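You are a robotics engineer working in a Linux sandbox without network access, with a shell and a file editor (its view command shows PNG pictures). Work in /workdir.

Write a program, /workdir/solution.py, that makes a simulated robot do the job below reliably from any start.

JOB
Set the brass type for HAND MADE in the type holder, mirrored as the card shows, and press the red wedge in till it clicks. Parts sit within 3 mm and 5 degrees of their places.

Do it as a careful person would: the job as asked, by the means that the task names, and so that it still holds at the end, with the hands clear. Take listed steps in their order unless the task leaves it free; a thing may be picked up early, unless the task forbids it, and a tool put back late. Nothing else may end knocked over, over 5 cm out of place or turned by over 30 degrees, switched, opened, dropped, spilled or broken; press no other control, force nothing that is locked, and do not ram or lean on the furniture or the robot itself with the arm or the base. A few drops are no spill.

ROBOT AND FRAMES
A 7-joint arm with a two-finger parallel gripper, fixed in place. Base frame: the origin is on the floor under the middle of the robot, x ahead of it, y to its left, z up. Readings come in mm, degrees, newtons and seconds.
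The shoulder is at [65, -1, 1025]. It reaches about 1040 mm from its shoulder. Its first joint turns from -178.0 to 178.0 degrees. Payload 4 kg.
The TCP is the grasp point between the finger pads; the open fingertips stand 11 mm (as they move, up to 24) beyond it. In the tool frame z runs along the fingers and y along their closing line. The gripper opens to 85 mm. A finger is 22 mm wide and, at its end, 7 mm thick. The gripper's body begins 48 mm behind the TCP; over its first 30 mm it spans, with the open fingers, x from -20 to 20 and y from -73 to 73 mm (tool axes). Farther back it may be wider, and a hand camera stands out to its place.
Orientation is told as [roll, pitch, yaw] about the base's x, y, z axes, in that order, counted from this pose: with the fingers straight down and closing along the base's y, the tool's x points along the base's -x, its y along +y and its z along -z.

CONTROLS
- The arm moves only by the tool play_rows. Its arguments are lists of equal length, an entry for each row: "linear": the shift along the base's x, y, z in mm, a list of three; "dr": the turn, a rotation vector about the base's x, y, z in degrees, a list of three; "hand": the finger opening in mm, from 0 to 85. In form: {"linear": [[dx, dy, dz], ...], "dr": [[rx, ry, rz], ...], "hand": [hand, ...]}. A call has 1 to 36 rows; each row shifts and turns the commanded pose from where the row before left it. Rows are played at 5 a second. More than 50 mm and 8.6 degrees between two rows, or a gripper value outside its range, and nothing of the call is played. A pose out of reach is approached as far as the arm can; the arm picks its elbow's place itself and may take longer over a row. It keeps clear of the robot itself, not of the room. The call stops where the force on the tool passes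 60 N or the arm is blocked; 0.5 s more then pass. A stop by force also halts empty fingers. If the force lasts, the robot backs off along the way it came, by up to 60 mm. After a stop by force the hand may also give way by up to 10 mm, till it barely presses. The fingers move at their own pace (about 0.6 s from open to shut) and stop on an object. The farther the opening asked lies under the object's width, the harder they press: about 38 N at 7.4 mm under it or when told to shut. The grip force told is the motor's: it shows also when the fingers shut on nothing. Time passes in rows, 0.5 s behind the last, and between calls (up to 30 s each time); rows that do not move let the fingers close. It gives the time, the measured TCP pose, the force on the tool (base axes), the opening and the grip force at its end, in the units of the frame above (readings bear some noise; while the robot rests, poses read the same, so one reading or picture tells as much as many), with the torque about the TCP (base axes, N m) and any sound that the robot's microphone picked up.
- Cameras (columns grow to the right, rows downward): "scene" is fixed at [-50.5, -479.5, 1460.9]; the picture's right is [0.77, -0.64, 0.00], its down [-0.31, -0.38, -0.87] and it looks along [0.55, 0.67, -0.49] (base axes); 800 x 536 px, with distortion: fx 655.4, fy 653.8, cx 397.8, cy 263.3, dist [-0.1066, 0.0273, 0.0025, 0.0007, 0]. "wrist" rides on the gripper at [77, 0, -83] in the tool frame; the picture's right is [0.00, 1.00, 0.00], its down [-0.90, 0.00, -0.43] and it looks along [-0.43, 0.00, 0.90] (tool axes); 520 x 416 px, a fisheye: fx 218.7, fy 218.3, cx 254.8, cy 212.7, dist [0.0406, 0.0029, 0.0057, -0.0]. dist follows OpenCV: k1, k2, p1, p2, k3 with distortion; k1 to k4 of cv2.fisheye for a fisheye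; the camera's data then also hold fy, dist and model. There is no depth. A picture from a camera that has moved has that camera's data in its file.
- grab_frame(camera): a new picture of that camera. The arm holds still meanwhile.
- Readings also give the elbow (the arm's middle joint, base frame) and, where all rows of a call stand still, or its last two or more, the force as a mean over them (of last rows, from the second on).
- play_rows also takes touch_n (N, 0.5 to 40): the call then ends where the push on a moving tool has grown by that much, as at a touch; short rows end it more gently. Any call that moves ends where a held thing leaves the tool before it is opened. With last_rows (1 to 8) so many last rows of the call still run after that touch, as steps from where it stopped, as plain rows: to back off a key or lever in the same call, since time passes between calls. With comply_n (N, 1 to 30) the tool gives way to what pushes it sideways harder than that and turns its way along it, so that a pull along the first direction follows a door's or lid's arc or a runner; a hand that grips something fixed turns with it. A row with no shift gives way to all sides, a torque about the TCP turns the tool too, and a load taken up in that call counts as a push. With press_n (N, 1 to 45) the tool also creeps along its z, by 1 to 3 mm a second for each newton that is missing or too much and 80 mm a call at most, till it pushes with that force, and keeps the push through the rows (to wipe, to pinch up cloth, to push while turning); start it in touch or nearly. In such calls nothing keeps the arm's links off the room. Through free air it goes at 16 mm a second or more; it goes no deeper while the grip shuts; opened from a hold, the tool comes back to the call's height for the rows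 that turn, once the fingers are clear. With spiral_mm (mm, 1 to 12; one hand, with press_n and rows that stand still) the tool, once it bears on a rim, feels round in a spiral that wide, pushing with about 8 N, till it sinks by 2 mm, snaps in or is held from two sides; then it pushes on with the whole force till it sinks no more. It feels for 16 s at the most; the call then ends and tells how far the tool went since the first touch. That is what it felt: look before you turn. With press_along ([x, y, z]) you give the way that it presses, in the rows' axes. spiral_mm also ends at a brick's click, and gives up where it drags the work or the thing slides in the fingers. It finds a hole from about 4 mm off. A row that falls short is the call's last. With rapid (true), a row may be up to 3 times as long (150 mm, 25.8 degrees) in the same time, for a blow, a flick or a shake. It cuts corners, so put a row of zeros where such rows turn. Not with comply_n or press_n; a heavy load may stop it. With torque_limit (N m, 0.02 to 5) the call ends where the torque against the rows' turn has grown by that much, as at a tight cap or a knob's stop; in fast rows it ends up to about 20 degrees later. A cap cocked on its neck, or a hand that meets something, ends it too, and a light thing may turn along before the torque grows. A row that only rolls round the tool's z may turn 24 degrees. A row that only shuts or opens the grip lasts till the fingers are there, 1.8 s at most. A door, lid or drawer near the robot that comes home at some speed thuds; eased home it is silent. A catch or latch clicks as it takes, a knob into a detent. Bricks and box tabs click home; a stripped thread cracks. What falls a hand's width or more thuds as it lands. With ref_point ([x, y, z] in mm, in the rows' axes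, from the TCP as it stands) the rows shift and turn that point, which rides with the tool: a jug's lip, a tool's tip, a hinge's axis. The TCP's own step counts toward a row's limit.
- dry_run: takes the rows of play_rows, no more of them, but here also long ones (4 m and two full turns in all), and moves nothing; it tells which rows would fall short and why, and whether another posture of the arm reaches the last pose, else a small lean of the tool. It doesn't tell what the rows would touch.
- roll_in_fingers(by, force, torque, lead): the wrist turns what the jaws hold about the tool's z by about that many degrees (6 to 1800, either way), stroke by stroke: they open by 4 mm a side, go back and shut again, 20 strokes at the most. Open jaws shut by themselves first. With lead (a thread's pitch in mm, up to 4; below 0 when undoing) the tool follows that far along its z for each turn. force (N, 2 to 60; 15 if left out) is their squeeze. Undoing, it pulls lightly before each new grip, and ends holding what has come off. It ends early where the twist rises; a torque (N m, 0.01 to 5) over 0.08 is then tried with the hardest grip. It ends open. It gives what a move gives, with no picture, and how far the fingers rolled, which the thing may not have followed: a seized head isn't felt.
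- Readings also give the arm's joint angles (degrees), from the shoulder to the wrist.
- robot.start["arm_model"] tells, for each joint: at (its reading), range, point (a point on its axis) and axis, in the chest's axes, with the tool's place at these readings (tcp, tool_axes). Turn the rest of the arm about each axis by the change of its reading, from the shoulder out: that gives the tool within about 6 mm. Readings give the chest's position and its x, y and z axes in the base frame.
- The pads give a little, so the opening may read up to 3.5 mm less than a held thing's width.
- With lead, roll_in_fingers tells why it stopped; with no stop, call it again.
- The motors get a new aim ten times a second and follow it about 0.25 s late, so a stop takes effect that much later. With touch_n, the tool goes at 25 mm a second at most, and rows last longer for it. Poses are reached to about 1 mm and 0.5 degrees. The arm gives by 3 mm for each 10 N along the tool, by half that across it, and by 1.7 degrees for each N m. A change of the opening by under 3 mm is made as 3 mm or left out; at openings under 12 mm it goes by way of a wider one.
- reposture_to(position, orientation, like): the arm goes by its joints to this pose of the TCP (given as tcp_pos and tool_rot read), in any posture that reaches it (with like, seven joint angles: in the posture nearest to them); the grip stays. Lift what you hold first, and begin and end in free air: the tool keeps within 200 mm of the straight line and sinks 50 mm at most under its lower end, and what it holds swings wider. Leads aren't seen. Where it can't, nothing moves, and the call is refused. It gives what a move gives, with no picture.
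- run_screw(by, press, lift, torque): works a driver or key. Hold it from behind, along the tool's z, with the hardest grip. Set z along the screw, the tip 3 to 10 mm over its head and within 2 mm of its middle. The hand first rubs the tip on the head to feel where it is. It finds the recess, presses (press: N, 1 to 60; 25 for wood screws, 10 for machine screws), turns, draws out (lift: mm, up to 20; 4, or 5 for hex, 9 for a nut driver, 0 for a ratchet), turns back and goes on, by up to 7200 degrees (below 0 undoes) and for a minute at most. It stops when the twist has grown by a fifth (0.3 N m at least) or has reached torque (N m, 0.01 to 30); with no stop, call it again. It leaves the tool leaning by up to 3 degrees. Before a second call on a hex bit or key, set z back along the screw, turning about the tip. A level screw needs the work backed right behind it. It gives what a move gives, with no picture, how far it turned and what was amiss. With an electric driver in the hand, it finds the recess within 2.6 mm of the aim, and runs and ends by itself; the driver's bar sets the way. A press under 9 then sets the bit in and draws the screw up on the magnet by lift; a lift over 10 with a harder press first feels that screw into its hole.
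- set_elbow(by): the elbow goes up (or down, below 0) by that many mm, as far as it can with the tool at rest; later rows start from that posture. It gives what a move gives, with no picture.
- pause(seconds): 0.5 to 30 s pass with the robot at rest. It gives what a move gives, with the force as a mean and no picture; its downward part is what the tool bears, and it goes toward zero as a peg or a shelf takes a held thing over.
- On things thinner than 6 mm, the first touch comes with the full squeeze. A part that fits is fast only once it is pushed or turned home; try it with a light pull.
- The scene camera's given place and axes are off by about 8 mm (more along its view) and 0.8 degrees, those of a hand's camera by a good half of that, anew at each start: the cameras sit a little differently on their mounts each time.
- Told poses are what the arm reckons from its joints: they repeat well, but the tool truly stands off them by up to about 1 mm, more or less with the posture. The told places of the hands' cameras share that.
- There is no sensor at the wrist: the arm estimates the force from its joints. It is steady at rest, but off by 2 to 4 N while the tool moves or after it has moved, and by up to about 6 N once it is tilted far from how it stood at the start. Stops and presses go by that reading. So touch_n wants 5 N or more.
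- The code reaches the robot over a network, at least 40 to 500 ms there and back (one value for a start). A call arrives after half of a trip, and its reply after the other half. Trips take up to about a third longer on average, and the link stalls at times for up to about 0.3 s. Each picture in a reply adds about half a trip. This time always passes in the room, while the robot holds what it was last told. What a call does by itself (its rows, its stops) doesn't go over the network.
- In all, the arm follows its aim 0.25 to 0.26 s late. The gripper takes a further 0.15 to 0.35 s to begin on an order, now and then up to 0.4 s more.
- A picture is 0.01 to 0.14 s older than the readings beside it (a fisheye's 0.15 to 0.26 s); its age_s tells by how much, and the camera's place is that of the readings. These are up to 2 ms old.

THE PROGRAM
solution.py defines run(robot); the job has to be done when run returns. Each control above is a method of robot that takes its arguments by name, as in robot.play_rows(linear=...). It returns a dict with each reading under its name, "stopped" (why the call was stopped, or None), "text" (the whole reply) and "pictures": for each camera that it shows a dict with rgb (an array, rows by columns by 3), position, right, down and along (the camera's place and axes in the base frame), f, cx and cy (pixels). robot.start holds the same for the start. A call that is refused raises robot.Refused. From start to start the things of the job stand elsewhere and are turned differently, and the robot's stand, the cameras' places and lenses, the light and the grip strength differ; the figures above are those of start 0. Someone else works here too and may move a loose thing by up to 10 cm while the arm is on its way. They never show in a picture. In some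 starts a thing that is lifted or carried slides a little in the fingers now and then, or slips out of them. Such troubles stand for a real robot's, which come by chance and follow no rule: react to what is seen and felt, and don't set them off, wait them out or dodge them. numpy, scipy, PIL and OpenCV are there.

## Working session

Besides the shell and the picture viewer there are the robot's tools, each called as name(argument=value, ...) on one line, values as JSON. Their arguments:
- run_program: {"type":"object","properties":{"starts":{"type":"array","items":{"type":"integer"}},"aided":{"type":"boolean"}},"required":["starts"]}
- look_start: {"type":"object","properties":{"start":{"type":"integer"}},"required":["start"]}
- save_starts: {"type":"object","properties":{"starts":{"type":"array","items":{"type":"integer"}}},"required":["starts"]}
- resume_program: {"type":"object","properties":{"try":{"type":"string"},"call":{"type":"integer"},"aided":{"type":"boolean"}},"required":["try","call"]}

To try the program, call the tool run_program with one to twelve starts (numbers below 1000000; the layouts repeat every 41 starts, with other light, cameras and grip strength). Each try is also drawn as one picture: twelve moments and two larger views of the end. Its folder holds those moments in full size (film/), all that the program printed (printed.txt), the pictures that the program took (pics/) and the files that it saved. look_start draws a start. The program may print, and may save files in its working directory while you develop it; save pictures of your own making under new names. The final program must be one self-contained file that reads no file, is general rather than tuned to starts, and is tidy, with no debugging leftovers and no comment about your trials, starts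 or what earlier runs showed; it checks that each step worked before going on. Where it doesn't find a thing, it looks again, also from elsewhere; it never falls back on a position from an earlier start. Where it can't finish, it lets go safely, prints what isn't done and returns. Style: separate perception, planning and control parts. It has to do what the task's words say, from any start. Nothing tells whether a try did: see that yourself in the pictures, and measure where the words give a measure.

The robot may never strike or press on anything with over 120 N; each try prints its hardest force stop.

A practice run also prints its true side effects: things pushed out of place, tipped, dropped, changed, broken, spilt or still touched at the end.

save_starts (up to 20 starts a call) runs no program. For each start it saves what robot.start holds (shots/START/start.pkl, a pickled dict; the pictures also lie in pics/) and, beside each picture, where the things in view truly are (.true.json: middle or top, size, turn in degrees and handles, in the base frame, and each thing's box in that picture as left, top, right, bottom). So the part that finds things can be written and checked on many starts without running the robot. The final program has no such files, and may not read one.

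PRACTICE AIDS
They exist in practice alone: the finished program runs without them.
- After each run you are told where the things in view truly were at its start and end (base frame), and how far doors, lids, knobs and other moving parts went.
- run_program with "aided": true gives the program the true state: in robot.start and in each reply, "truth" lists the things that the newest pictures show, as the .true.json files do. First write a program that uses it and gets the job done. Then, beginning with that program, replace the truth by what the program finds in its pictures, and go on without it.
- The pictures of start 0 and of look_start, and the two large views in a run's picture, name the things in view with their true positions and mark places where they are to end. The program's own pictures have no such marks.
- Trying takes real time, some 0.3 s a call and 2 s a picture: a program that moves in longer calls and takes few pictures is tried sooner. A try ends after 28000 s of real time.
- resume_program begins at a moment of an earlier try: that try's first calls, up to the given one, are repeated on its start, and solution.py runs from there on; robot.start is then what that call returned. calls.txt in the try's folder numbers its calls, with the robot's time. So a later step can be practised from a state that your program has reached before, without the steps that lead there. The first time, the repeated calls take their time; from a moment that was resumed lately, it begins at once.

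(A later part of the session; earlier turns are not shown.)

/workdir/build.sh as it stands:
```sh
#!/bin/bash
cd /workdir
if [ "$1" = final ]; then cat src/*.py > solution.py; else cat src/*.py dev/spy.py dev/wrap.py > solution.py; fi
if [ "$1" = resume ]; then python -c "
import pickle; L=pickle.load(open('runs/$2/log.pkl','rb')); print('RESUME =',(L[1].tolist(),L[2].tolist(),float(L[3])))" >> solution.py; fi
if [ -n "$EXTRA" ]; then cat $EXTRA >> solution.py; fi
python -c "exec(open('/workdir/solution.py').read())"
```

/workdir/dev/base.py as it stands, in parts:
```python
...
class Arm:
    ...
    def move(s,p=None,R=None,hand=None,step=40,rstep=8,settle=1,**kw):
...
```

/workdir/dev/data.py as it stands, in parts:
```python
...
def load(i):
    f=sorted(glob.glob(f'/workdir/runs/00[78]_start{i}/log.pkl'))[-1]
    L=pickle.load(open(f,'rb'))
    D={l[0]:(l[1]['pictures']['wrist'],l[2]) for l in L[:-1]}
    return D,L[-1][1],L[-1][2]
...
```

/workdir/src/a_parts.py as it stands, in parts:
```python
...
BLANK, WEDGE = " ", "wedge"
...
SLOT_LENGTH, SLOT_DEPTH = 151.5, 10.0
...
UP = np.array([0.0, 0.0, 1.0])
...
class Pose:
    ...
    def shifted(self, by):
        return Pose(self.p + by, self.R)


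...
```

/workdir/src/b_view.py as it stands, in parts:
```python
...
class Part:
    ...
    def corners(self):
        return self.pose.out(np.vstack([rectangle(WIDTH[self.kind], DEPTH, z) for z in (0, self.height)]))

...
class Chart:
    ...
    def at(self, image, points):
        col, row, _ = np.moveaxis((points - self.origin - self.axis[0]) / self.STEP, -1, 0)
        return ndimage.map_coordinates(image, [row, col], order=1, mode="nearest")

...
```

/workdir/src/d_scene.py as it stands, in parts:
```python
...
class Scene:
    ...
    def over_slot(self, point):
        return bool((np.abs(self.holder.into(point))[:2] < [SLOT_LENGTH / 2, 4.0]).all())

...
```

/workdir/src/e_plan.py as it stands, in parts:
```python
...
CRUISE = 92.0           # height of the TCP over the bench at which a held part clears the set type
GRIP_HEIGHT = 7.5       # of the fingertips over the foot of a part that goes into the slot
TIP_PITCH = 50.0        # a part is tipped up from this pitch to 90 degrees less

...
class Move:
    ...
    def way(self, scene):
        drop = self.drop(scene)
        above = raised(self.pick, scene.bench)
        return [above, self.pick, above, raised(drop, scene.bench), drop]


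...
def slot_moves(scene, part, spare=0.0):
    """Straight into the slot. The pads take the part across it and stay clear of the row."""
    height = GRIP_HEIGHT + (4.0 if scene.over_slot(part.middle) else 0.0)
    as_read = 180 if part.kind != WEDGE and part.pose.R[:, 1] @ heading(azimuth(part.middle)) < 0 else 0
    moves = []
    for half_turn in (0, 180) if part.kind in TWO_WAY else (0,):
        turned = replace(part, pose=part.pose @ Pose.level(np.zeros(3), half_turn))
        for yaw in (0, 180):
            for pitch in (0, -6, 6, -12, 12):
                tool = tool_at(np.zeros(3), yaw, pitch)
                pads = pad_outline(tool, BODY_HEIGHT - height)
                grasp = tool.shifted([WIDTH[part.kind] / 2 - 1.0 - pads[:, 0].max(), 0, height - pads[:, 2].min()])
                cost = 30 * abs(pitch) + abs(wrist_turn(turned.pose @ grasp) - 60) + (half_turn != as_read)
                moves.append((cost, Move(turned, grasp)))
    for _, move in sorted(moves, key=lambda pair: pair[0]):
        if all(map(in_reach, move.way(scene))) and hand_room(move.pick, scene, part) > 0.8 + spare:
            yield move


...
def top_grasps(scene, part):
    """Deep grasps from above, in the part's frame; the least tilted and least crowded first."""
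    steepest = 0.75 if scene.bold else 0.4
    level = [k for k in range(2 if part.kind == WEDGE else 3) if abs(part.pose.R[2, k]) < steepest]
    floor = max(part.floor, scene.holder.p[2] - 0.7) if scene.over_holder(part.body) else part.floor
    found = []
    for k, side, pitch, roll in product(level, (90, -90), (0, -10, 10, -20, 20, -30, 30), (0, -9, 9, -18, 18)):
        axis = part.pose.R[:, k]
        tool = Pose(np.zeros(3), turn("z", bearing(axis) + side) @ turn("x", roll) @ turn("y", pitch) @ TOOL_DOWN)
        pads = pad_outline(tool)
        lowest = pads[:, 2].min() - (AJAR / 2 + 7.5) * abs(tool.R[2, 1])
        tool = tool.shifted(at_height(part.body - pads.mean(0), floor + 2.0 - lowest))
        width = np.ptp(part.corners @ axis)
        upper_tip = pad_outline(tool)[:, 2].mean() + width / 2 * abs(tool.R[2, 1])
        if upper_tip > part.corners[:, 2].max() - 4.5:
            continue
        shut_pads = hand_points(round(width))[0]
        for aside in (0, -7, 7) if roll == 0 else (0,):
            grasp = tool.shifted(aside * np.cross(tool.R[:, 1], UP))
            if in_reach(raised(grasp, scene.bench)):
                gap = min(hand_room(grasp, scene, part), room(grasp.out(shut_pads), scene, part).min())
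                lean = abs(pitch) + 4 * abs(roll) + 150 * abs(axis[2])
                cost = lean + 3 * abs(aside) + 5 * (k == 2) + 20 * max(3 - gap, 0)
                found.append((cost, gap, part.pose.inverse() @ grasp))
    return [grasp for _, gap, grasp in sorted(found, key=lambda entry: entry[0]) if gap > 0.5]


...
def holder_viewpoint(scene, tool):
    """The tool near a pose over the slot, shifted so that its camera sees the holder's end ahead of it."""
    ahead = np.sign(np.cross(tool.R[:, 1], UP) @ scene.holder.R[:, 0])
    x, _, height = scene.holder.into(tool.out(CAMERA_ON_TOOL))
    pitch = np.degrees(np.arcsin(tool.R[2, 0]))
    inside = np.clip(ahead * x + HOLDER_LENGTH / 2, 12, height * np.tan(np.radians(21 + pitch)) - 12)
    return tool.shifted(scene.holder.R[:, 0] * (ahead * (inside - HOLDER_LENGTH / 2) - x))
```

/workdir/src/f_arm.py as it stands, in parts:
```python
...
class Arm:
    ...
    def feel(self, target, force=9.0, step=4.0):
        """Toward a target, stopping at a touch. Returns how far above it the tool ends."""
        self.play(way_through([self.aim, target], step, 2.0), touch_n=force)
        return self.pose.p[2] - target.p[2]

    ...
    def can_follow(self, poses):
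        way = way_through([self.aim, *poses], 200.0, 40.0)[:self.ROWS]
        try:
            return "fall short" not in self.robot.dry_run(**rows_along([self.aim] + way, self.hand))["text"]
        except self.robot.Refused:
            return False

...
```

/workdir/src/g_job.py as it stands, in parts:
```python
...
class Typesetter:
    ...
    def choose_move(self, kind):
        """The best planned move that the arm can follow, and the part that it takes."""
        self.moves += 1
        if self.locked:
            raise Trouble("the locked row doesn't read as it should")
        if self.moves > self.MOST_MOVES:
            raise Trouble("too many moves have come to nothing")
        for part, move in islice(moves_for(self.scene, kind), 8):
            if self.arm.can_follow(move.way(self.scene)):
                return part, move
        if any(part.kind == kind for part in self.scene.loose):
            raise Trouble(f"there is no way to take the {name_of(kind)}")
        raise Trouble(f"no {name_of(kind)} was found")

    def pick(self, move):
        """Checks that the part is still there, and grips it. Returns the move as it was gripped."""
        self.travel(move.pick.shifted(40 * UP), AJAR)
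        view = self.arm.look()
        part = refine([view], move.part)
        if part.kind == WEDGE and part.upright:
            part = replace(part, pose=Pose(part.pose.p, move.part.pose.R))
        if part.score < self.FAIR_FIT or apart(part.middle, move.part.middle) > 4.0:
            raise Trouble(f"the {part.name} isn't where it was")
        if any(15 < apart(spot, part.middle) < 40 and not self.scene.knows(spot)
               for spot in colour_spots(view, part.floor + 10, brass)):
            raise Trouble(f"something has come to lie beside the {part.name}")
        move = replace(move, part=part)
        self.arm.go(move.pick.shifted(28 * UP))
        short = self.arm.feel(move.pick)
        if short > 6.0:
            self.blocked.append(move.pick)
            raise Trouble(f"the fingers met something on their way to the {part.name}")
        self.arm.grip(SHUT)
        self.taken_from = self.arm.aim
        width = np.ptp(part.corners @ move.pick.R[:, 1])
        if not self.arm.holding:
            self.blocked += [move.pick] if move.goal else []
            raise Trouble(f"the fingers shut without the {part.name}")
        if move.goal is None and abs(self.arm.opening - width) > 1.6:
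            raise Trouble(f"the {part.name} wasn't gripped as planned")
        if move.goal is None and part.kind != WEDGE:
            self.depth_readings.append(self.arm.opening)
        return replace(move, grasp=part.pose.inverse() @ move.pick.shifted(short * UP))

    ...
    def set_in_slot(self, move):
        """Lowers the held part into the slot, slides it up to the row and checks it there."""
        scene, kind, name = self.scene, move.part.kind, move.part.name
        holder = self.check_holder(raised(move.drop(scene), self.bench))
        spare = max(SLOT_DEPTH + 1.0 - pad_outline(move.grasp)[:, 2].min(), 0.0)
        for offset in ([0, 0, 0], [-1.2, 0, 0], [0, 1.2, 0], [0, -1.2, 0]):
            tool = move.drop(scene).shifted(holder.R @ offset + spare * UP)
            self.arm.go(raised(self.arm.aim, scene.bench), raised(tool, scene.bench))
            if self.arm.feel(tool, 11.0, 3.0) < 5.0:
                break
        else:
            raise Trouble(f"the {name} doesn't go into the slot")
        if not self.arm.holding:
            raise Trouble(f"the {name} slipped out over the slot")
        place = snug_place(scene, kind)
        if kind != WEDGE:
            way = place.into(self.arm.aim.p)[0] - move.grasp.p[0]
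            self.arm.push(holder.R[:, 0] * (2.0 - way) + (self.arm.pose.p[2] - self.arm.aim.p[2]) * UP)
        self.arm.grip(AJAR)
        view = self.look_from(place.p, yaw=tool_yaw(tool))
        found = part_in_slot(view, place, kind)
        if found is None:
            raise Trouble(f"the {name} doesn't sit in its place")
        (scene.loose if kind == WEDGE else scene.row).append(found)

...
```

```bash
cd /workdir && python3 - <<'E'
import glob,re
import numpy as np
rows=[]
for f in sorted(glob.glob('runs/02[0-3]*/trace.txt')+glob.glob('runs/01[89]*/trace.txt')):
    J=[];at=[]
    for l in open(f):
        m=re.search(r'joint angles: \[(.*?)\]',l)
        if m:
            J.append([float(x) for x in m[1].split(',')])
        if 'dry_run' in l and J: at.append(round(J[-1][2]))
    J=np.array(J)
    print(f[5:-10],'j1 %d..%d j3 %d..%d j5 %d..%d'%(J[:,0].min(),J[:,0].max(),J[:,2].min(),J[:,2].max(),J[:,4].min(),J[:,4].max()),at[:22])
E
grep -h reposture runs/02*/trace.txt | cut -c1-330 | head -5
```

```text
018_start11 j1 -37..90 j3 -72..35 j5 -25..31 [-7, -17, 24, -15, -17, -18, -17, -17, 20]
018_start23 j1 0..104 j3 -40..46 j5 -36..60 [19, 1, 41, 1, 2, 0, 0, 1, 40, 42, 18, -16]
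018_start31 j1 1..106 j3 -49..70 j5 -40..60 [19, 47, 8, 51, 52, 13, 54, 54, 22, 15, 57, 25, -31]
018_start37 j1 -27..88 j3 -53..19 j5 -12..23 [-8, -29, 12, -32, -31, -32, -32, 7]
019_start11 j1 -12..109 j3 -40..40 j5 -25..49 [-8, -17, 24, -16, -18, -17, 10, 11, 0, -2, 37, -4, 5, -11]
019_start13 j1 -25..73 j3 -63..10 j5 -8..76 [-19, -38, 8, -36, -36, -37, -37, -38, 6, 5, -23, -22]
019_start28 j1 176..176 j3 92..92 j5 19..19 []
019_start37 j1 -21..90 j3 -45..45 j5 -58..23 [-8, -29, 12, -32, -32, -32, -33, -32, 10, 15, 1, -2, 12, 43, 8, -6, -8]
020_start37 j1 -14..130 j3 -44..110 j5 -61..14 [16, 19, 32, 43, 36, 15]
021_start42 j1 -1..97 j3 -57..31 j5 -18..82 [-2, -14, 24, -18, -18, 23, -19, -19, 23, -15, -1, -30]
021_start47 j1 -25..91 j3 -19..52 j5 -64..5 [33, 2, 43, 1, 41, 9, 8, 10, 8, 50, 52, 32]
021_start49 j1 -10..98 j3 -71..49 j5 -43..71 [13, 5, 46, 5, 4, 3, 4, 4, 47, 6, 15, -50]
021_start55 j1 -50..96 j3 -102..54 j5 -39..77 [38, 11, 52, 11, 12, 12, 11, 10, 52, 27, 37, -25, -103]
021_start69 j1 -13..92 j3 -73..53 j5 -54..84 [4, -14, 24, -19, -18, -19, -20, 53, 21, 1, 44, 49, 28, -54, -24, -21, -16]
021_start71 j1 -8..92 j3 -33..38 j5 -78..53 [19, -7, -6, -7, -8, -9, -7, 10, 10, 10, 10, -3, 23, -3, 22, -20, -2, 5]
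021_start76 j1 -11..87 j3 -33..24 j5 -13..20 [11, 15, -1, -28, 16, -27, -27, -28, -29, -28, 11, -1]
021_start77 j1 -29..76 j3 -64..29 j5 -15..62 [-23, -11, -56, -9, -8, -7, -8, -8, -55, -22, 0, 3]
022_start76 j1 -11..87 j3 -29..38 j5 -60..20 [11, -14, -16, -14, -15, -16, -16, 26, 25, 27, 15, 21]
022_start85 j1 -3..97 j3 -13..49 j5 -63..8 [28, 6, 39, -1, -4, -5, -5, -4, 36, 37, 25, 33, 29]
022_start86 j1 -15..102 j3 -70..48 j5 -70..28 [30, 13, 24, 49, 7, 8, 7, 7, 6, 46, -24, -32, -8, -23, -15, 6]
022_start89 j1 -2..100 j3 -67..53 j5 -30..71 [22, 11, 50, 9, 8, 8, 8, 7, 50, 9, 5, -46]
022_start91 j1 -10..94 j3 -90..52 j5 -28..88 [21, 0, 40, 1, 0, 0, 0, 1, 40, 41, 20, -71]
022_start94 j1 -42..61 j3 -47..26 j5 -60..30 [6, -22, -22, -22, -24, -24, -24, 17, 16, -26, 6, 12]
022_start98 j1 -5..123 j3 -20..103 j5 -57..14 [24, 5, 43, 1, 1, 1, -1, -1, 39, 40, 41, 26]
022_start99 j1 0..117 j3 -15..109 j5 -56..13 [18, 3, 0, -1, -1, -4, -4, -3, 36, 36, 21, 22]
023_start18 j1 -28..98 j3 -98..35 j5 -55..87 [-14, -29, -29, -6, -19, 4, -3, -5, -7, -3, 6, -4, -3, -9, -9, -8, -6, -6, 33, 34, -10, -80]
023_start19 j1 -22..98 j3 -47..69 j5 -57..76 [26, 4, 54, -18, -35, -35, -35, -36, 22, 0, -1, 41, -13, 3, -8, -23, 0, 13]
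023_start20 j1 -13..117 j3 -36..97 j5 -81..67 [-4, -30, 9, 46, 40, 64, 3, 30, 49, 18, 24, 2, 42, 20, 11, 44, 45, 5, 3, 44, 8, 37]
023_start21 j1 -10..105 j3 -67..44 j5 -70..77 [9, -4, 37, -4, -18, -16, -20, -24, -9, -16, 15, 5, 4, 5, 4, 3, 42, 43, 23, -19, 1, 2]
86 reposture_to survey {'position': [295.7, 299.3, 1112.0], 'orientation': [0.09999999999999377, 0.0, 163.5], 'like': [51.77942024934964, 20.0, 0.0, 75.0, 0.0, 85.0, -68.27942024934964]} | clock: 586.0; tcp_pos: [295.2, 298.9, 1111.9]; tool_rot: [0.0, 0.1, 163.5]; ft_force: [-0.6, -0.3, -0.4]; moment: [0.02, -0.19, -0.06]; grip_
40 reposture_to survey {'position': [427.8, 173.2, 1112.7], 'orientation': [0.1000000000000065, 0.0, -135.2], 'like': [25.21612607489657, 20.0, 0.0, 75.0, 0.0, 85.0, 19.583873925103433]} | clock: 86.8; tcp_pos: [427.9, 173.4, 1112.8]; tool_rot: [0.2, 0.0, -135.3]; ft_force: [-0.5, 0.9, -0.6]; moment: [-0.24, 0.02, 0.23]; grip_wi
167 reposture_to survey {'position': [198.5, 385.8, 1112.0], 'orientation': [0.0, 0.0, -136.7], 'like': [70.25215141156207, 20.0, 0.0, 75.0, 0.0, 85.0, -26.952151411562056]} | clock: 317.1; tcp_pos: [198.5, 385.7, 1111.9]; tool_rot: [-0.1, 0.0, -136.7]; ft_force: [1.7, 1.0, -1.2]; moment: [-0.05, 0.27, -0.03]; grip_width: 31.9; 
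217 reposture_to survey {'position': [407.0, 253.9, 1111.5], 'orientation': [-0.09999999999999377, 0.09999999999999377, 119.6], 'like': [36.19294501029134, 20.0, 0.0, 75.0, 0.0, 85.0, -96.59277047727755]} | clock: 406.2; tcp_pos: [407.1, 254.0, 1111.8]; tool_rot: [0.0, 0.1, 119.6]; ft_force: [-0.3, -0.2, -2.0]; moment: [0.08, -0
1 reposture_to survey {'position': [366.2, 88.4, 1186.8], 'orientation': [0.1, 0.0, 0.0], 'like': [16.1034391984282, 20.0, 0.0, 75.0, 0.0, 85.0, 163.8965608015718]} | clock: 6.1; tcp_pos: [366.3, 88.7, 1186.6]; tool_rot: [-0.2, -0.3, 0.2]; ft_force: [-0.3, -1.1, 1.1]; moment: [0.18, 0.07, 0.03]; grip_width: 85.2; grip_force: 0.1
```

```bash
cd /workdir && rm -rf src_bak3 && cp -r src src_bak3 && cat dev/ed.py && PYTHONPATH=dev python3 - <<'E'
import re
def sub(f,a,b):
    s=open(f).read(); assert s.count(a)==1,(f,a,s.count(a)); open(f,'w').write(s.replace(a,b))
P='src/e_plan.py'; G='src/g_job.py'
sub(P,'''GRIP_HEIGHT = 7.5       # of the fingertips over the foot of a part that goes into the slot
''','''BLOCK_GRIP = 9.5        # fingertips over a block's foot: it gets down to the slot's floor, or very nearly
WEDGE_GRIP = 7.5        # the same for the wedge, whose foot is short and can't topple in its gap
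''')
sub(P,'''    height = GRIP_HEIGHT + (4.0 if scene.over_slot(part.middle) else 0.0)
''','''    height = SLOT_DEPTH + 1.5 if scene.over_slot(part.middle) else WEDGE_GRIP if part.kind == WEDGE else BLOCK_GRIP
''')
sub(P,'''    steepest = 0.75 if scene.bold else 0.4
''','''    steepest = 0.75 if scene.bold else 0.4
    least_hold = 1.2 if scene.bold and scene.over_slot(part.body) else 4.5
''')
sub(P,"part.corners[:, 2].max() - 4.5:","part.corners[:, 2].max() - least_hold:")
sub(G,'''        short = self.arm.feel(move.pick)
''','''        deeper = 2.5 if move.goal and self.scene.over_slot(part.body) else 0.0     # till the tips rest on the holder
        short = self.arm.feel(move.pick.shifted(-deeper * UP)) - deeper
''')
sub(G,'''            if self.arm.can_follow(move.way(self.scene)):
                return part, move
''','''            way = move.way(self.scene)
            if move.goal is None:
                way.insert(-2, holder_viewpoint(self.scene, way[-2]))
            if self.arm.can_follow(way):
                return part, move
''')
sub(G,"if self.arm.feel(tool, 11.0, 3.0) < 5.0:","if self.arm.feel(tool, 11.0, 3.0) + spare < 8.0:")
E
diff -r src src_bak3; awk 'length>120{print FILENAME": "FNR}' src/*.py; ./build.sh
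```

```text
def sub(p,old,new):
    p='/workdir/'+p; s=open(p).read(); assert s.count(old)==1,(p,old,s.count(old)); open(p,'w').write(s.replace(old,new))
def cut(p,a,b,new):
    p='/workdir/'+p; s=open(p).read(); i=s.index(a); j=s.index(b,i) if b else len(s); open(p,'w').write(s[:i]+new+s[j:])
diff -r src/e_plan.py src_bak3/e_plan.py
57,58c57
< BLOCK_GRIP = 9.5        # fingertips over a block's foot: it gets down to the slot's floor, or very nearly
< WEDGE_GRIP = 7.5        # the same for the wedge, whose foot is short and can't topple in its gap
---
> GRIP_HEIGHT = 7.5       # of the fingertips over the foot of a part that goes into the slot
208c207
<     height = SLOT_DEPTH + 1.5 if scene.over_slot(part.middle) else WEDGE_GRIP if part.kind == WEDGE else BLOCK_GRIP
---
>     height = GRIP_HEIGHT + (4.0 if scene.over_slot(part.middle) else 0.0)
262d260
<     least_hold = 1.2 if scene.bold and scene.over_slot(part.body) else 4.5
274c272
<         if upper_tip > part.corners[:, 2].max() - least_hold:
---
>         if upper_tip > part.corners[:, 2].max() - 4.5:
diff -r src/g_job.py src_bak3/g_job.py
261,264c261
<             way = move.way(self.scene)
<             if move.goal is None:
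<                 way.insert(-2, holder_viewpoint(self.scene, way[-2]))
<             if self.arm.can_follow(way):
---
>             if self.arm.can_follow(move.way(self.scene)):
284,285c281
<         deeper = 2.5 if move.goal and self.scene.over_slot(part.body) else 0.0     # till the tips rest on the holder
<         short = self.arm.feel(move.pick.shifted(-deeper * UP)) - deeper
---
>         short = self.arm.feel(move.pick)
351c347
<             if self.arm.feel(tool, 11.0, 3.0) + spare < 8.0:
---
>             if self.arm.feel(tool, 11.0, 3.0) < 5.0:
```

```bash
cd /workdir && PYTHONPATH=dev python3 - <<'E'
from ed import *
sub('src/g_job.py',"+ spare < 8.0:","+ spare < SLOT_DEPTH - 1.5:")
E
./build.sh
```

```text
(no output)
```

run_program(starts=[188,161,191], aided=true)

```text
start 188: the program ran to its end; ended at 461 s after 254 calls; force stops 0; side effects: none; picture: runs/041_start188/film.png
truly, at the start (base frame, mm): type holder middle [391.0, 5.0, 903.0], turned -81.0 degrees; letter h type block middle [493.0, 323.0, 902.0], turned -99.0 degrees; letter a type block middle [460.0, 440.0, 902.0], turned 82.0 degrees; letter n type block middle [559.0, 364.0, 902.0], turned -106.0 degrees; letter d type block middle [427.0, 281.0, 902.0], turned -100.0 degrees; blank type block middle [515.0, 428.0, 900.0], turned -97.0 degrees; letter m type block middle [537.0, 258.0, 902.0], turned -105.0 degrees; letter a type block middle [504.0, 375.0, 902.0], turned -98.0 degrees; letter d type block middle [570.0, 417.0, 902.0], turned 75.0 degrees; letter e type block middle [438.0, 334.0, 902.0], turned -14.0 degrees; locking wedge middle [331.0, 336.0, 893.0], turned -48.0 degrees; setting card middle [581.0, -20.0, 945.0], turned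 -89.0 degrees; letter l type block middle [482.0, 270.0, 902.0], turned 80.0 degrees; letter k type block middle [548.0, 311.0, 902.0], turned -98.0 degrees; type tray middle [498.0, 349.0, 889.0], turned -102.0 degrees; letter t type block middle [449.0, 387.0, 902.0], turned -105.0 degrees
truly, at the end (base frame, mm): type holder middle [391.0, 5.0, 903.0], turned -81.0 degrees; letter h type block middle [393.0, -9.0, 923.0], turned -81.0 degrees; letter a type block middle [379.0, 80.0, 923.0], turned -81.0 degrees; letter n type block middle [388.0, 21.0, 923.0], turned -81.0 degrees; letter d type block middle [386.0, 36.0, 923.0], turned -81.0 degrees; blank type block middle [384.0, 49.0, 921.0], turned -81.0 degrees; letter m type block middle [382.0, 63.0, 923.0], turned -81.0 degrees; letter a type block middle [391.0, 6.0, 923.0], turned -81.0 degrees; letter d type block middle [377.0, 96.0, 923.0], turned -81.0 degrees; letter e type block middle [375.0, 110.0, 923.0], turned -81.0 degrees; locking wedge middle [372.0, 125.0, 927.0], turned -82.0 degrees; letter l type block middle [482.0, 270.0, 902.0], turned 80.0 degrees; setting card middle [581.0, -20.0, 945.0], turned -89.0 degrees; letter k type block middle [548.0, 311.0, 902.0], turned -98.0 degrees; type tray middle [498.0, 349.0, 889.0], turned -102.0 degrees; letter t type block middle [449.0, 387.0, 902.0], turned -105.0 degrees
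truly, parts that move: gauge lift key slides from 0 (shut) to 16 (open) mm: -0 at the start, -0 to -0 on the way, -0 at the end; burnisher switch turns from 0 (shut) to 50 (open) degrees: -0 at the start, -0 to -0 on the way, -0 at the end; burnishing wheel turns from 0 (shut) to 360 (open) degrees: 0 at the start, 0 to 0 on the way, 0 at the end; hot stamping press ram slides from 0 (shut) to 65 (open) mm: -0 at the start, -0 to -0 on the way, -0 at the end; gauge foot slides from 0 (shut) to 16 (open) mm: -0 at the start, -0 to -0 on the way, -0 at the end
[c220] Setback: the holder isn't where it was.
[c253] The type is set and the wedge has clicked in.

start 161: the program ran to its end; ended at 639 s after 353 calls; force stops 0; side effects: none; picture: runs/041_start161/film.png
truly, at the start (base frame, mm): type holder middle [396.0, 194.0, 903.0], turned -38.0 degrees; letter h type block middle [227.0, 460.0, 902.0], turned -27.0 degrees; letter a type block middle [105.0, 464.0, 902.0], turned 154.0 degrees; letter n type block middle [208.0, 535.0, 902.0], turned -34.0 degrees; letter d type block middle [246.0, 384.0, 902.0], turned -28.0 degrees; blank type block middle [133.0, 513.0, 900.0], turned -25.0 degrees; letter m type block middle [302.0, 482.0, 902.0], turned -33.0 degrees; letter a type block middle [180.0, 486.0, 902.0], turned -26.0 degrees; letter d type block middle [161.0, 562.0, 902.0], turned 147.0 degrees; letter e type block middle [199.0, 411.0, 902.0], turned 58.0 degrees; locking wedge middle [281.0, 182.0, 893.0], turned -72.0 degrees; letter l type block middle [274.0, 433.0, 902.0], turned 152.0 degrees; letter t type block middle [152.0, 438.0, 902.0], turned -33.0 degrees; type tray middle [204.0, 473.0, 889.0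], turned -30.0 degrees; letter k type block middle [255.0, 509.0, 902.0], turned -26.0 degrees; setting card middle [528.0, 288.0, 945.0], turned -45.0 degrees
truly, at the end (base frame, mm): type holder middle [396.0, 194.0, 903.0], turned -38.0 degrees; letter h type block middle [407.0, 185.0, 923.0], turned -38.0 degrees; letter a type block middle [395.0, 195.0, 923.0], turned -38.0 degrees; letter n type block middle [383.0, 205.0, 923.0], turned -38.0 degrees; letter d type block middle [371.0, 214.0, 923.0], turned -38.0 degrees; blank type block middle [361.0, 222.0, 921.0], turned -38.0 degrees; letter m type block middle [350.0, 231.0, 923.0], turned -38.0 degrees; letter a type block middle [337.0, 242.0, 923.0], turned -38.0 degrees; letter d type block middle [324.0, 251.0, 923.0], turned -38.0 degrees; letter e type block middle [313.0, 260.0, 923.0], turned -38.0 degrees; locking wedge middle [301.0, 270.0, 927.0], turned -38.0 degrees; setting card middle [528.0, 288.0, 945.0], turned -45.0 degrees; letter l type block middle [274.0, 433.0, 902.0], turned 152.0 degrees; letter t type block middle [152.0, 438.0, 902.0], turned -33.0 degrees; type tray middle [204.0, 473.0, 889.0], turned -30.0 degrees; letter k type block middle [255.0, 509.0, 902.0], turned -26.0 degrees
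truly, parts that move: gauge lift key slides from 0 (shut) to 16 (open) mm: -0 at the start, -0 to -0 on the way, -0 at the end; hot stamping press ram slides from 0 (shut) to 65 (open) mm: -0 at the start, -0 to -0 on the way, -0 at the end; burnisher switch turns from 0 (shut) to 50 (open) degrees: -0 at the start, -0 to -0 on the way, -0 at the end; burnishing wheel turns from 0 (shut) to 360 (open) degrees: 0 at the start, 0 to 0 on the way, 0 at the end; gauge foot slides from 0 (shut) to 16 (open) mm: -0 at the start, -0 to -0 on the way, -0 at the end; hot stamping press lever turns from 0 (shut) to 90 (open) degrees: -0 at the start, -0 to -0 on the way, -0 at the end
[c48] Setback: the letter H isn't where it was.
[c229] Setback: a pose was out of reach.
[c267] Setback: a pose was out of reach.
[c352] The type is set and the wedge has clicked in.

start 191: the program ran to its end; ended at 500 s after 297 calls; force stops 0; side effects: none; picture: runs/041_start191/film.png
truly, at the start (base frame, mm): type holder middle [585.0, 275.0, 903.0], turned -43.0 degrees; letter h type block middle [368.0, 495.0, 902.0], turned -40.0 degrees; letter a type block middle [251.0, 528.0, 902.0], turned 141.0 degrees; letter n type block middle [367.0, 572.0, 902.0], turned -47.0 degrees; letter d type block middle [369.0, 417.0, 902.0], turned -41.0 degrees; blank type block middle [289.0, 569.0, 900.0], turned -38.0 degrees; letter m type block middle [446.0, 499.0, 902.0], turned -46.0 degrees; letter a type block middle [328.0, 532.0, 902.0], turned -39.0 degrees; letter d type block middle [327.0, 609.0, 902.0], turned 134.0 degrees; letter e type block middle [330.0, 454.0, 902.0], turned 45.0 degrees; locking wedge middle [463.0, 258.0, 893.0],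 turned -79.0 degrees; letter t type block middle [290.0, 491.0, 902.0], turned -46.0 degrees; letter l type block middle [407.0, 458.0, 902.0], turned 139.0 degrees; type tray middle [348.0, 513.0, 889.0], turned -43.0 degrees; letter k type block middle [406.0, 536.0, 902.0], turned -39.0 degrees
truly, at the end (base frame, mm): type holder middle [585.0, 275.0, 903.0], turned -43.0 degrees; letter h type block middle [595.0, 265.0, 923.0], turned -43.0 degrees; letter a type block middle [584.0, 275.0, 923.0], turned -43.0 degrees; letter n type block middle [573.0, 286.0, 923.0], turned -43.0 degrees; letter d type block middle [562.0, 296.0, 923.0], turned -43.0 degrees; blank type block middle [552.0, 305.0, 921.0], turned -43.0 degrees; letter m type block middle [542.0, 315.0, 923.0], turned -44.0 degrees; letter a type block middle [530.0, 327.0, 923.0], turned -44.0 degrees; letter d type block middle [518.0, 338.0, 923.0], turned -44.0 degrees; letter e type block middle [508.0, 347.0, 923.0], turned -44.0 degrees; locking wedge middle [496.0, 358.0, 927.0], turned -43.0 degrees; letter l type block middle [407.0, 458.0, 902.0], turned 139.0 degrees; setting card middle [670.0, 359.0, 945.0], turned -46.0 degrees; letter t type block middle [290.0, 491.0, 902.0], turned -46.0 degrees; type tray middle [348.0, 513.0, 889.0], turned -43.0 degrees; letter k type block middle [406.0, 536.0, 902.0], turned -39.0 degrees
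truly, parts that move: gauge lift key slides from 0 (shut) to 16 (open) mm: -0 at the start, -0 to -0 on the way, -0 at the end; burnisher switch turns from 0 (shut) to 50 (open) degrees: -0 at the start, -0 to -0 on the way, -0 at the end; gauge foot slides from 0 (shut) to 16 (open) mm: -0 at the start, -0 to -0 on the way, -0 at the end; burnishing wheel turns from 0 (shut) to 360 (open) degrees: 0 at the start, 0 to 0 on the way, 0 at the end
[c62] Setback: the letter A isn't where it was.
[c214] Setback: the arm stopped in row 31: the held thing left the tool; the commanded pose is now the measured one.
[c296] The type is set and the wedge has clicked in.
```

```bash
cd /workdir && cut_(){ sed -E 's/ft_force.*grip_width/w/; s/clock: [0-9.]+; //' | cut -c1-330; }; grep -n "^22[2-9] \|^26[0-7] " runs/041_start161/trace.txt | cut_; echo; awk '/^21[2-9] |^220 /{p=1} /^222 /{p=0} p' runs/041_start188/trace.txt | cut_; ./build.sh resume 041_start188
```

```text
290:222 picture 64 look<look_from<set_in_slot<advance
292:223 dry_run choose_move<advance n11 d[-20.7  58.3 -59.6] r[ -16. -105.  235.] h32 {} | every row is in reach
293:224 play_rows go<travel<pick<w n23 d[  32.3 -137.5  -26.9] r[ 21. -31. 146.] h32 {} | tcp_pos: [284.8, 169.3, 951.4]; tool_rot: [0.1, 50.2, -72.8]; w: 31.9; grip_force: 0.1; joint angles: [118.7, -79.4, 71.4, 131.5, 38.5, 55.8, 42.2]
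294:225 picture 65 look<pick<w<advance
295:226 play_rows go<pick<w<advance n2 d[  0.1   0.4 -12.3] r[ 0.  0. -1.] h32 {} | tcp_pos: [284.7, 169.9, 938.4]; tool_rot: [0.1, 50.1, -73.4]; w: 31.9; grip_force: 0.0; joint angles: [118.8, -80.6, 73.1, 132.8, 41.0, 54.6, 41.2]
296:227 play_rows feel<w<pick<w n7 d[  0.2   0.1 -27.8] r[0. 0. 0.] h32 {'touch_n': 9.0} | tcp_pos: [285.3, 170.6, 911.1]; tool_rot: [0.1, 50.1, -73.3]; w: 31.9; grip_force: 0.1; joint angles: [119.0, -82.9, 77.7, 134.4, 45.5, 52.6, 41.9]
298:228 play_rows grip<pick<w<advance n3 d[0. 0. 0.] r[0. 0. 0.] h0 {} | tcp_pos: [285.2, 169.8, 911.0]; tool_rot: [0.2, 50.1, -73.3]; w: 16.7; grip_force: 35.7; joint angles: [118.9, -82.9, 77.7, 134.4, 45.5, 52.6, 41.9]
300:229 play_rows go<travel<put_down<advance n23 d[-53.3 195.6  27.3] r[-38. -72.  91.] h0 {} | tcp_pos: [254.4, 285.4, 978.2]; tool_rot: [0.4, -3.6, -19.1]; w: 16.7; grip_force: 36.1; joint angles: [175.3, -32.3, 90.1, 112.1, 37.9, 72.8, 62.3]; out of reach, approached as far as the arm can: row 14 (row 14: joint 1 at its end (
345:260 picture 78 look<look_from<inspect<w<look_into
348:261 dry_run choose_move<advance n10 d[ -3.  290.9 -59.4] r[  7. -87. 159.] h32 {} | every row is in reach
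349:262 play_rows go<travel<pick<w n14 d[ 48.9  93.9 -26.7] r[ 45. -14.  69.] h32 {} | tcp_pos: [284.9, 170.1, 950.6]; tool_rot: [-0.3, 50.2, -73.4]; w: 31.9; grip_force: 0.1; joint angles: [116.4, -39.5, 108.5, 131.8, -16.9, 45.8, 113.1]
350:263 picture 79 look<pick<w<advance
351:264 play_rows go<pick<w<advance n2 d[  0.4  -0.2 -11.9] r[-0. -0. -1.] h32 {} | tcp_pos: [285.1, 169.4, 939.0]; tool_rot: [-0.3, 50.2, -74.0]; w: 31.9; grip_force: 0.0; joint angles: [117.4, -41.1, 110.0, 132.8, -15.9, 43.3, 113.4]
352:265 play_rows feel<w<pick<w n8 d[  0.2   0.1 -28.1] r[0. 0. 0.] h32 {'touch_n': 9.0} | tcp_pos: [285.6, 169.6, 910.7]; tool_rot: [-0.4, 50.2, -73.9]; w: 31.9; grip_force: 0.1; joint angles: [120.9, -45.0, 114.8, 134.3, -13.7, 38.2, 115.0]
354:266 play_rows grip<pick<w<advance n3 d[0. 0. 0.] r[0. 0. 0.] h0 {} | tcp_pos: [285.8, 169.5, 910.9]; tool_rot: [-0.3, 50.2, -74.0]; w: 16.7; grip_force: 35.5; joint angles: [120.9, -45.0, 114.7, 134.3, -13.7, 38.2, 115.0]
356:267 play_rows go<travel<put_down<advance n23 d[-51.9 197.1  27.3] r[-38. -71.  92.] h0 {} | tcp_pos: [254.9, 285.5, 977.2]; tool_rot: [0.0, -2.9, -19.8]; w: 16.7; grip_force: 36.0; joint angles: [175.6, -28.7, 95.0, 111.6, 33.6, 69.9, 67.1]; out of reach, approached as far as the arm can: row 14 (row 14: joint 1 at its end (

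212 play_rows feel<w<press_wedge n12 d[ -0.1   0.5 -23.7] r[0. 0. 0.] h0 {'touch_n': 7.0} | tcp_pos: [372.3, 124.5, 967.7]; tool_rot: [0.0, 0.3, -81.0]; w: 0.0; grip_force: 31.1; joint angles: [74.7, 14.7, 65.8, 113.6, -15.7, 61.2, 97.0]; stopped in row 10: the force on the tool changed by as much as was asked; the commanded pos
# feel 8.9
213 play_rows push<press_wedge n4 d[ 0.  0. -3.] r[0. 0. 0.] h0 {} | tcp_pos: [372.6, 124.5, 967.6]; tool_rot: [0.0, 0.4, -81.0]; w: 0.0; grip_force: 28.0; joint angles: [74.5, 14.8, 65.6, 113.5, -15.8, 61.2, 97.2]
214 play_rows push<press_wedge n4 d[ 0.  0. -3.] r[0. 0. 0.] h0 {} | tcp_pos: [372.6, 124.5, 967.5]; tool_rot: [0.1, 0.5, -80.9]; w: 0.0; grip_force: 27.8; joint angles: [74.4, 14.7, 65.5, 113.6, -15.8, 61.0, 97.3]
215 play_rows push<press_wedge n4 d[ 0.  0. -3.] r[0. 0. 0.] h0 {} | tcp_pos: [372.6, 124.7, 966.5]; tool_rot: [0.2, 0.4, -81.0]; w: 0.0; grip_force: 27.7; joint angles: [74.4, 14.7, 65.4, 113.8, -15.8, 60.8, 97.2]; heard: snap
216 play_rows go<press_wedge n2 d[-0.   0.2 23. ] r[0. 0. 0.] h0 {} | tcp_pos: [371.4, 124.8, 981.7]; tool_rot: [0.0, 0.3, -81.0]; w: 0.0; grip_force: 30.6; joint angles: [76.0, 12.8, 65.9, 112.0, -13.4, 63.2, 94.5]
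217 play_rows go<travel<look_from<read_holder n15 d[ -58.6 -118.    -3.9] r[  0.   0. -90.] h32 {} | tcp_pos: [313.4, 7.2, 977.8]; tool_rot: [0.0, 0.1, -171.0]; w: 32.0; grip_force: 0.0; joint angles: [97.3, 16.9, 115.6, 124.3, -17.0, 64.1, 35.8]
218 picture 57 look<look_from<read_holder<check_result
219 play_rows go<travel<look_from<read_holder n5 d[-12.7  78.9   0. ] r[0. 0. 0.] h32 {} | tcp_pos: [299.9, 85.9, 977.9]; tool_rot: [0.0, 0.0, -171.0]; w: 32.0; grip_force: 0.1; joint angles: [106.0, 25.1, 114.6, 124.1, -24.4, 68.8, 29.1]
220 picture 58 look<look_from<read_holder<check_result
# fit_holder None
# PRINT Setback: the holder isn't where it was.
221 play_rows grip<let_go n3 d[0. 0. 0.] r[0. 0. 0.] h32 {} | tcp_pos: [300.0, 85.7, 978.0]; tool_rot: [0.0, 0.0, -171.0]; w: 32.0; grip_force: 0.0; joint angles: [106.0, 25.1, 114.6, 124.0, -24.4, 68.8, 29.1]
```

resume_program(try="035_start188", call=174, aided=true)

```text
start 188: the program ran to its end; ended at 615 s after 151 calls; force stops 0; side effects: none; picture: runs/042_start188/film.png
truly, at the start (base frame, mm): type holder middle [391.0, 5.0, 903.0], turned -81.0 degrees; letter h type block middle [493.0, 323.0, 902.0], turned -99.0 degrees; letter a type block middle [460.0, 440.0, 902.0], turned 82.0 degrees; letter n type block middle [559.0, 364.0, 902.0], turned -106.0 degrees; letter d type block middle [427.0, 281.0, 902.0], turned -100.0 degrees; blank type block middle [515.0, 428.0, 900.0], turned -97.0 degrees; letter m type block middle [537.0, 258.0, 902.0], turned -105.0 degrees; letter a type block middle [504.0, 375.0, 902.0], turned -98.0 degrees; letter d type block middle [570.0, 417.0, 902.0], turned 75.0 degrees; letter e type block middle [438.0, 334.0,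 902.0], turned -14.0 degrees; locking wedge middle [331.0, 336.0, 893.0], turned -48.0 degrees; setting card middle [581.0, -20.0, 945.0], turned -89.0 degrees; letter l type block middle [482.0, 270.0, 902.0], turned 80.0 degrees; letter k type block middle [548.0, 311.0, 902.0], turned -98.0 degrees; type tray middle [498.0, 349.0, 889.0], turned -102.0 degrees; letter t type block middle [449.0, 387.0, 902.0], turned -105.0 degrees
truly, at the end (base frame, mm): type holder middle [391.0, 5.0, 903.0], turned -81.0 degrees; letter h type block middle [393.0, -9.0, 923.0], turned -81.0 degrees; letter a type block middle [379.0, 80.0, 923.0], turned -81.0 degrees; letter n type block middle [388.0, 21.0, 923.0], turned -81.0 degrees; letter d type block middle [386.0, 36.0, 923.0], turned -81.0 degrees; blank type block middle [383.0, 49.0, 921.0], turned -81.0 degrees; letter m type block middle [381.0, 63.0, 923.0], turned -81.0 degrees; letter a type block middle [390.0, 6.0, 923.0], turned -81.0 degrees; letter d type block middle [376.0, 95.0, 923.0], turned -81.0 degrees; letter e type block middle [374.0, 109.0, 923.0], turned -81.0 degrees; locking wedge middle [372.0, 125.0, 927.0], turned -81.0 degrees; letter l type block middle [482.0, 270.0, 902.0], turned 80.0 degrees; setting card middle [581.0, -20.0, 945.0], turned -89.0 degrees; letter k type block middle [548.0, 311.0, 902.0], turned -98.0 degrees; type tray middle [498.0, 349.0, 889.0], turned -102.0 degrees; letter t type block middle [449.0, 387.0, 902.0], turned -105.0 degrees
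truly, parts that move: gauge lift key slides from 0 (shut) to 16 (open) mm: -0 at the start, -0 to -0 on the way, -0 at the end; gauge foot slides from 0 (shut) to 16 (open) mm: -0 at the start, -0 to -0 on the way, -0 at the end; burnisher switch turns from 0 (shut) to 50 (open) degrees: -0 at the start, -0 to -0 on the way, -0 at the end; burnishing wheel turns from 0 (shut) to 360 (open) degrees: 0 at the start, 0 to 0 on the way, 0 at the end
[c150] The type is set and the wedge has clicked in.
```

```bash
cd /workdir && awk '/^267 /{p=1} /^345 /{p=0} p' runs/041_start161/trace.txt | grep -v "look_from\|<survey\|^# fit\|^# part" | sed -E 's/ft_force.*grip_width/w/; s/clock: [0-9.]+; //' | cut -c1-260 | head -40; python3 - <<'E'
import pickle
W={w[0]:w for w in pickle.load(open('runs/041_start161/log.pkl','rb'))[4]}
lin=sum((W[n][3] for n in (224,226,227,229)),[]); dr=sum((W[n][4] for n in (224,226,227,229)),[])
open('solution.py','w').write(f'''
import numpy as np
from scipy.spatial.transform import Rotation as R
LIN={lin}
DR={dr}
def run(robot):
    for k in (2,3,4,6):
        l=[];d=[]
        for i in range(0,len(LIN),k):
            l.append(np.sum(LIN[i:i+k],0).tolist()); r=R.identity()
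            for v in DR[i:i+k]: r=R.from_rotvec(v,degrees=True)*r
            d.append(r.as_rotvec(degrees=True).tolist())
        print(k,len(l),robot.dry_run(linear=l,dr=d,hand=[32.]*len(l))["text"][:400])
''')
E
```

```text
267 play_rows go<travel<put_down<advance n23 d[-51.9 197.1  27.3] r[-38. -71.  92.] h0 {} | tcp_pos: [254.9, 285.5, 977.2]; tool_rot: [0.0, -2.9, -19.8]; w: 16.7; grip_force: 36.0; joint angles: [175.6, -28.7, 95.0, 111.6, 33.6, 69.9, 67.1]; out of reach, appr
# PRINT Setback: a pose was out of reach.
268 play_rows go<travel<let_go n14 d[  30.7 -115.8  -41.4] r[ 37.  35. -54.] h0 {} | tcp_pos: [286.1, 169.6, 936.2]; tool_rot: [-0.1, 50.1, -74.1]; w: 16.7; grip_force: 36.2; joint angles: [114.7, -62.8, 88.8, 133.1, 19.8, 42.1, 69.7]
269 play_rows feel<w<let_go n16 d[ -0.3   0.  -31.2] r[0. 0. 0.] h0 {'touch_n': 7.0} | tcp_pos: [285.7, 169.4, 910.9]; tool_rot: [-0.1, 50.1, -74.1]; w: 16.7; grip_force: 36.0; joint angles: [116.2, -64.3, 93.9, 134.6, 22.7, 38.6, 71.3]; stopped in row 16: the
# feel 6.1
270 play_rows grip<let_go n3 d[0. 0. 0.] r[0. 0. 0.] h32 {} | tcp_pos: [285.7, 169.4, 910.9]; tool_rot: [-0.1, 50.1, -74.1]; w: 31.7; grip_force: 0.1; joint angles: [116.2, -64.3, 93.9, 134.6, 22.7, 38.6, 71.3]
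272 reposture_to survey {'position': [401.1, 166.5, 1112.6], 'orientation': [0.10000000000000014, 0.1000000000000065, -74.1], 'like': [26.01823637370296, 20.0, 0.0, 75.0, 0.0, 85.0, 79.8815890932832]} | tcp_pos: [400.9, 166.5, 1112.5]; tool_rot: [0.3, 0.0, -74
# inspect (array([287., 173., 895.]), 'wedge', "'wedge' [282.5 181.5 893.4] z[ 0.3 -1.   0. ] yaw105.9 fl885.4 s0.93")
# take_stock (9, "'T' [152.8 437.9 901.9] z[0. 0. 1.] yaw-32.5 fl890.4 s0.92; 'K' [255.1 508.4 901.9] z[0. 0. 1.] yaw-25.6 fl890.4 s0.88; 'L' [274.5 433.3 901.9] z[0. 0. 1.] yaw152.4 fl890.4 s0.90; 'wedge' [282.5 181.5 893.4] z[ 0.3 -1.   0. ] yaw105.9 fl885.4
299 dry_run choose_move<advance n8 d[ 19.  298.6 -59.4] r[  9.  -3. -43.] h32 {} | every row is in reach
300 play_rows go<travel<pick<w n12 d[ 49.6 111.1 -24.4] r[ 9. -3. 68.] h32 {} | tcp_pos: [282.2, 182.8, 952.9]; tool_rot: [-0.2, 9.9, -73.8]; w: 32.3; grip_force: 0.1; joint angles: [24.6, 2.8, -4.3, 123.7, -12.0, 52.1, 84.5]
301 picture 93 look<pick<w<advance
302 play_rows go<pick<w<advance n2 d[  0.1   0.3 -12. ] r[0. 0. 0.] h32 {} | tcp_pos: [282.1, 182.7, 941.2]; tool_rot: [-0.2, 9.9, -73.9]; w: 32.3; grip_force: 0.1; joint angles: [24.6, 4.0, -4.5, 125.1, -12.3, 49.5, 85.1]
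303 play_rows feel<w<pick<w n8 d[  0.    0.3 -28.1] r[0. 0. 0.] h32 {'touch_n': 9.0} | tcp_pos: [282.6, 182.9, 913.3]; tool_rot: [-0.2, 9.9, -73.9]; w: 32.3; grip_force: 0.0; joint angles: [24.4, 7.3, -4.8, 128.2, -13.2, 43.3, 86.5]
# feel 0.3
304 play_rows grip<pick<w<advance n3 d[0. 0. 0.] r[0. 0. 0.] h0 {} | tcp_pos: [282.5, 182.9, 913.3]; tool_rot: [-0.2, 9.9, -73.9]; w: 16.7; grip_force: 36.4; joint angles: [24.4, 7.3, -4.8, 128.2, -13.2, 43.3, 86.5]
# pick ("'wedge' [282.7 181.5 893.4] z[ 0.3 -1.   0. ] yaw105.9 fl885.4 s0.89", 'd', array([0.2, 0.1, 0. ]), array([265., 370., 898.]), 'pitch', 10, 'w', 16.7)
305 play_rows go<travel<put_down<advance n20 d[-30.8 187.4  25.3] r[   0.    0. -111.] h0 {} | tcp_pos: [251.5, 370.9, 938.3]; tool_rot: [-0.3, 10.3, 175.2]; w: 16.7; grip_force: 36.1; joint angles: [73.5, 19.3, 4.9, 105.4, 10.3, 52.6, -79.8]
306 play_rows feel<w<put_down<advance n15 d[ -0.1  -0.1 -29. ] r[0. 0. 0.] h0 {'touch_n': 7.0} | tcp_pos: [251.2, 370.2, 918.3]; tool_rot: [-0.3, 10.2, 175.2]; w: 16.7; grip_force: 35.7; joint angles: [73.4, 20.9, 4.9, 107.4, 10.6, 49.1, -80.4]; stopped in row
# feel 9.0
307 play_rows grip<put_down<advance n3 d[0. 0. 0.] r[0. 0. 0.] h32 {} | tcp_pos: [251.3, 370.3, 918.4]; tool_rot: [-0.3, 10.2, 175.2]; w: 31.9; grip_force: 0.0; joint angles: [73.4, 20.9, 4.9, 107.4, 10.6, 49.0, -80.4]
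# inspect (array([250., 371., 898.]), 'wedge', "'wedge' [250.2 370.7 898.4] z[-1.   0.1  0. ] yaw-5.6 fl890.4 s0.89")
314 dry_run choose_move<advance n12 d[-11.3 109.4 -59.4] r[-28. -47. 134.] h32 {} | every row is in reach
315 play_rows go<travel<pick<w n14 d[ -6.3 115.8 -21.7] r[ 23. -41. -68.] h32 {} | tcp_pos: [237.5, 371.4, 955.9]; tool_rot: [-0.1, 50.1, 174.6]; w: 31.9; grip_force: 0.0; joint angles: [93.5, 28.3, -6.7, 112.2, 55.5, 70.3, -139.9]
316 picture 97 look<pick<w<advance
317 play_rows go<pick<w<advance n2 d[  0.5  -0.2 -12.1] r[-0. -0.  1.] h32 {} | tcp_pos: [238.2, 371.4, 943.6]; tool_rot: [-0.1, 50.0, 175.0]; w: 31.9; grip_force: 0.0; joint angles: [93.6, 29.5, -6.5, 113.3, 56.7, 68.7, -141.7]
318 play_rows feel<w<pick<w n7 d[  0.    0.  -27.9] r[0. 0. 0.] h32 {'touch_n': 9.0} | tcp_pos: [238.3, 371.3, 915.3]; tool_rot: [-0.1, 50.1, 175.0]; w: 31.9; grip_force: 0.0; joint angles: [94.0, 32.9, -5.9, 114.7, 58.5, 66.0, -146.1]
# feel -0.5
319 play_rows grip<pick<w<advance n3 d[0. 0. 0.] r[0. 0. 0.] h0 {} | tcp_pos: [238.2, 371.2, 915.4]; tool_rot: [-0.1, 50.0, 175.0]; w: 16.7; grip_force: 35.7; joint angles: [94.0, 32.9, -5.9, 114.7, 58.5, 66.0, -146.0]
# pick ("'wedge' [250.5 370.4 898.4] z[-1.   0.1  0. ] yaw-4.9 fl890.4 s0.94", 'd', array([ 0.3, -0.3,  0. ]), array([250., 371., 890.]), 'pitch', 50, 'w', 16.7)
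320 play_rows go<travel<put_down<advance n34 d[-4.8 -5.8 22.3] r[-50.  -6. 203.] h0 {} | tcp_pos: [233.0, 365.6, 937.9]; tool_rot: [-0.2, -39.8, 17.9]; w: 16.7; grip_force: 35.3; joint angles: [64.1, 20.6, -36.1, 126.1, 69.5, 56.2, 48.6]
321 play_rows feel<w<put_down<advance n15 d[  0.2   0.  -28.9] r[0. 0. 0.] h0 {'touch_n': 7.0} | tcp_pos: [232.8, 365.7, 917.2]; tool_rot: [-0.1, -40.2, 17.7]; w: 16.7; grip_force: 36.0; joint angles: [66.0, 23.9, -34.9, 127.7, 73.7, 56.2, 42.4]; stopped in ro
# feel 8.1
322 play_rows grip<put_down<advance n3 d[0. 0. 0.] r[0. 0. 0.] h32 {} | tcp_pos: [232.9, 365.8, 917.2]; tool_rot: [-0.2, -39.7, 17.8]; w: 31.7; grip_force: 0.0; joint angles: [65.5, 23.7, -35.0, 127.5, 73.1, 55.8, 43.4]
# inspect (array([250., 371., 906.]), 'wedge', "'wedge' [249.2 370.8 905.9] z[0. 0. 1.] yaw18.4 fl890.4 s0.85")
329 dry_run choose_move<advance n14 d[ 54.   15.9 -34.5] r[  -0.    0. -101.] h32 {} | every row is in reach
330 play_rows go<travel<pick<w n20 d[  9.  115.9 -15.5] r[ -0.   0. 135.] h32 {} | tcp_pos: [251.7, 372.0, 962.1]; tool_rot: [-0.1, 0.2, 17.8]; w: 31.7; grip_force: 0.1; joint angles: [35.5, 24.7, -38.3, 97.4, 16.5, 63.9, 119.2]
331 picture 101 look<pick<w<advance
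332 play_rows go<pick<w<advance n2 d[ -0.1   0.3 -12.1] r[0. 0. 0.] h32 {} | tcp_pos: [252.2, 371.9, 950.3]; tool_rot: [-0.1, 0.2, 17.7]; w: 31.7; grip_force: 0.2; joint angles: [35.8, 25.5, -37.9, 98.7, 17.3, 62.0, 118.5]
333 play_rows feel<w<pick<w n8 d[  0.    0.2 -28.2] r[-0.  0.  0.] h32 {'touch_n': 9.0} | tcp_pos: [252.5, 372.4, 922.2]; tool_rot: [0.0, 0.2, 17.7]; w: 31.7; grip_force: 0.2; joint angles: [36.6, 27.7, -37.0, 101.4, 19.1, 57.6, 116.8]
```

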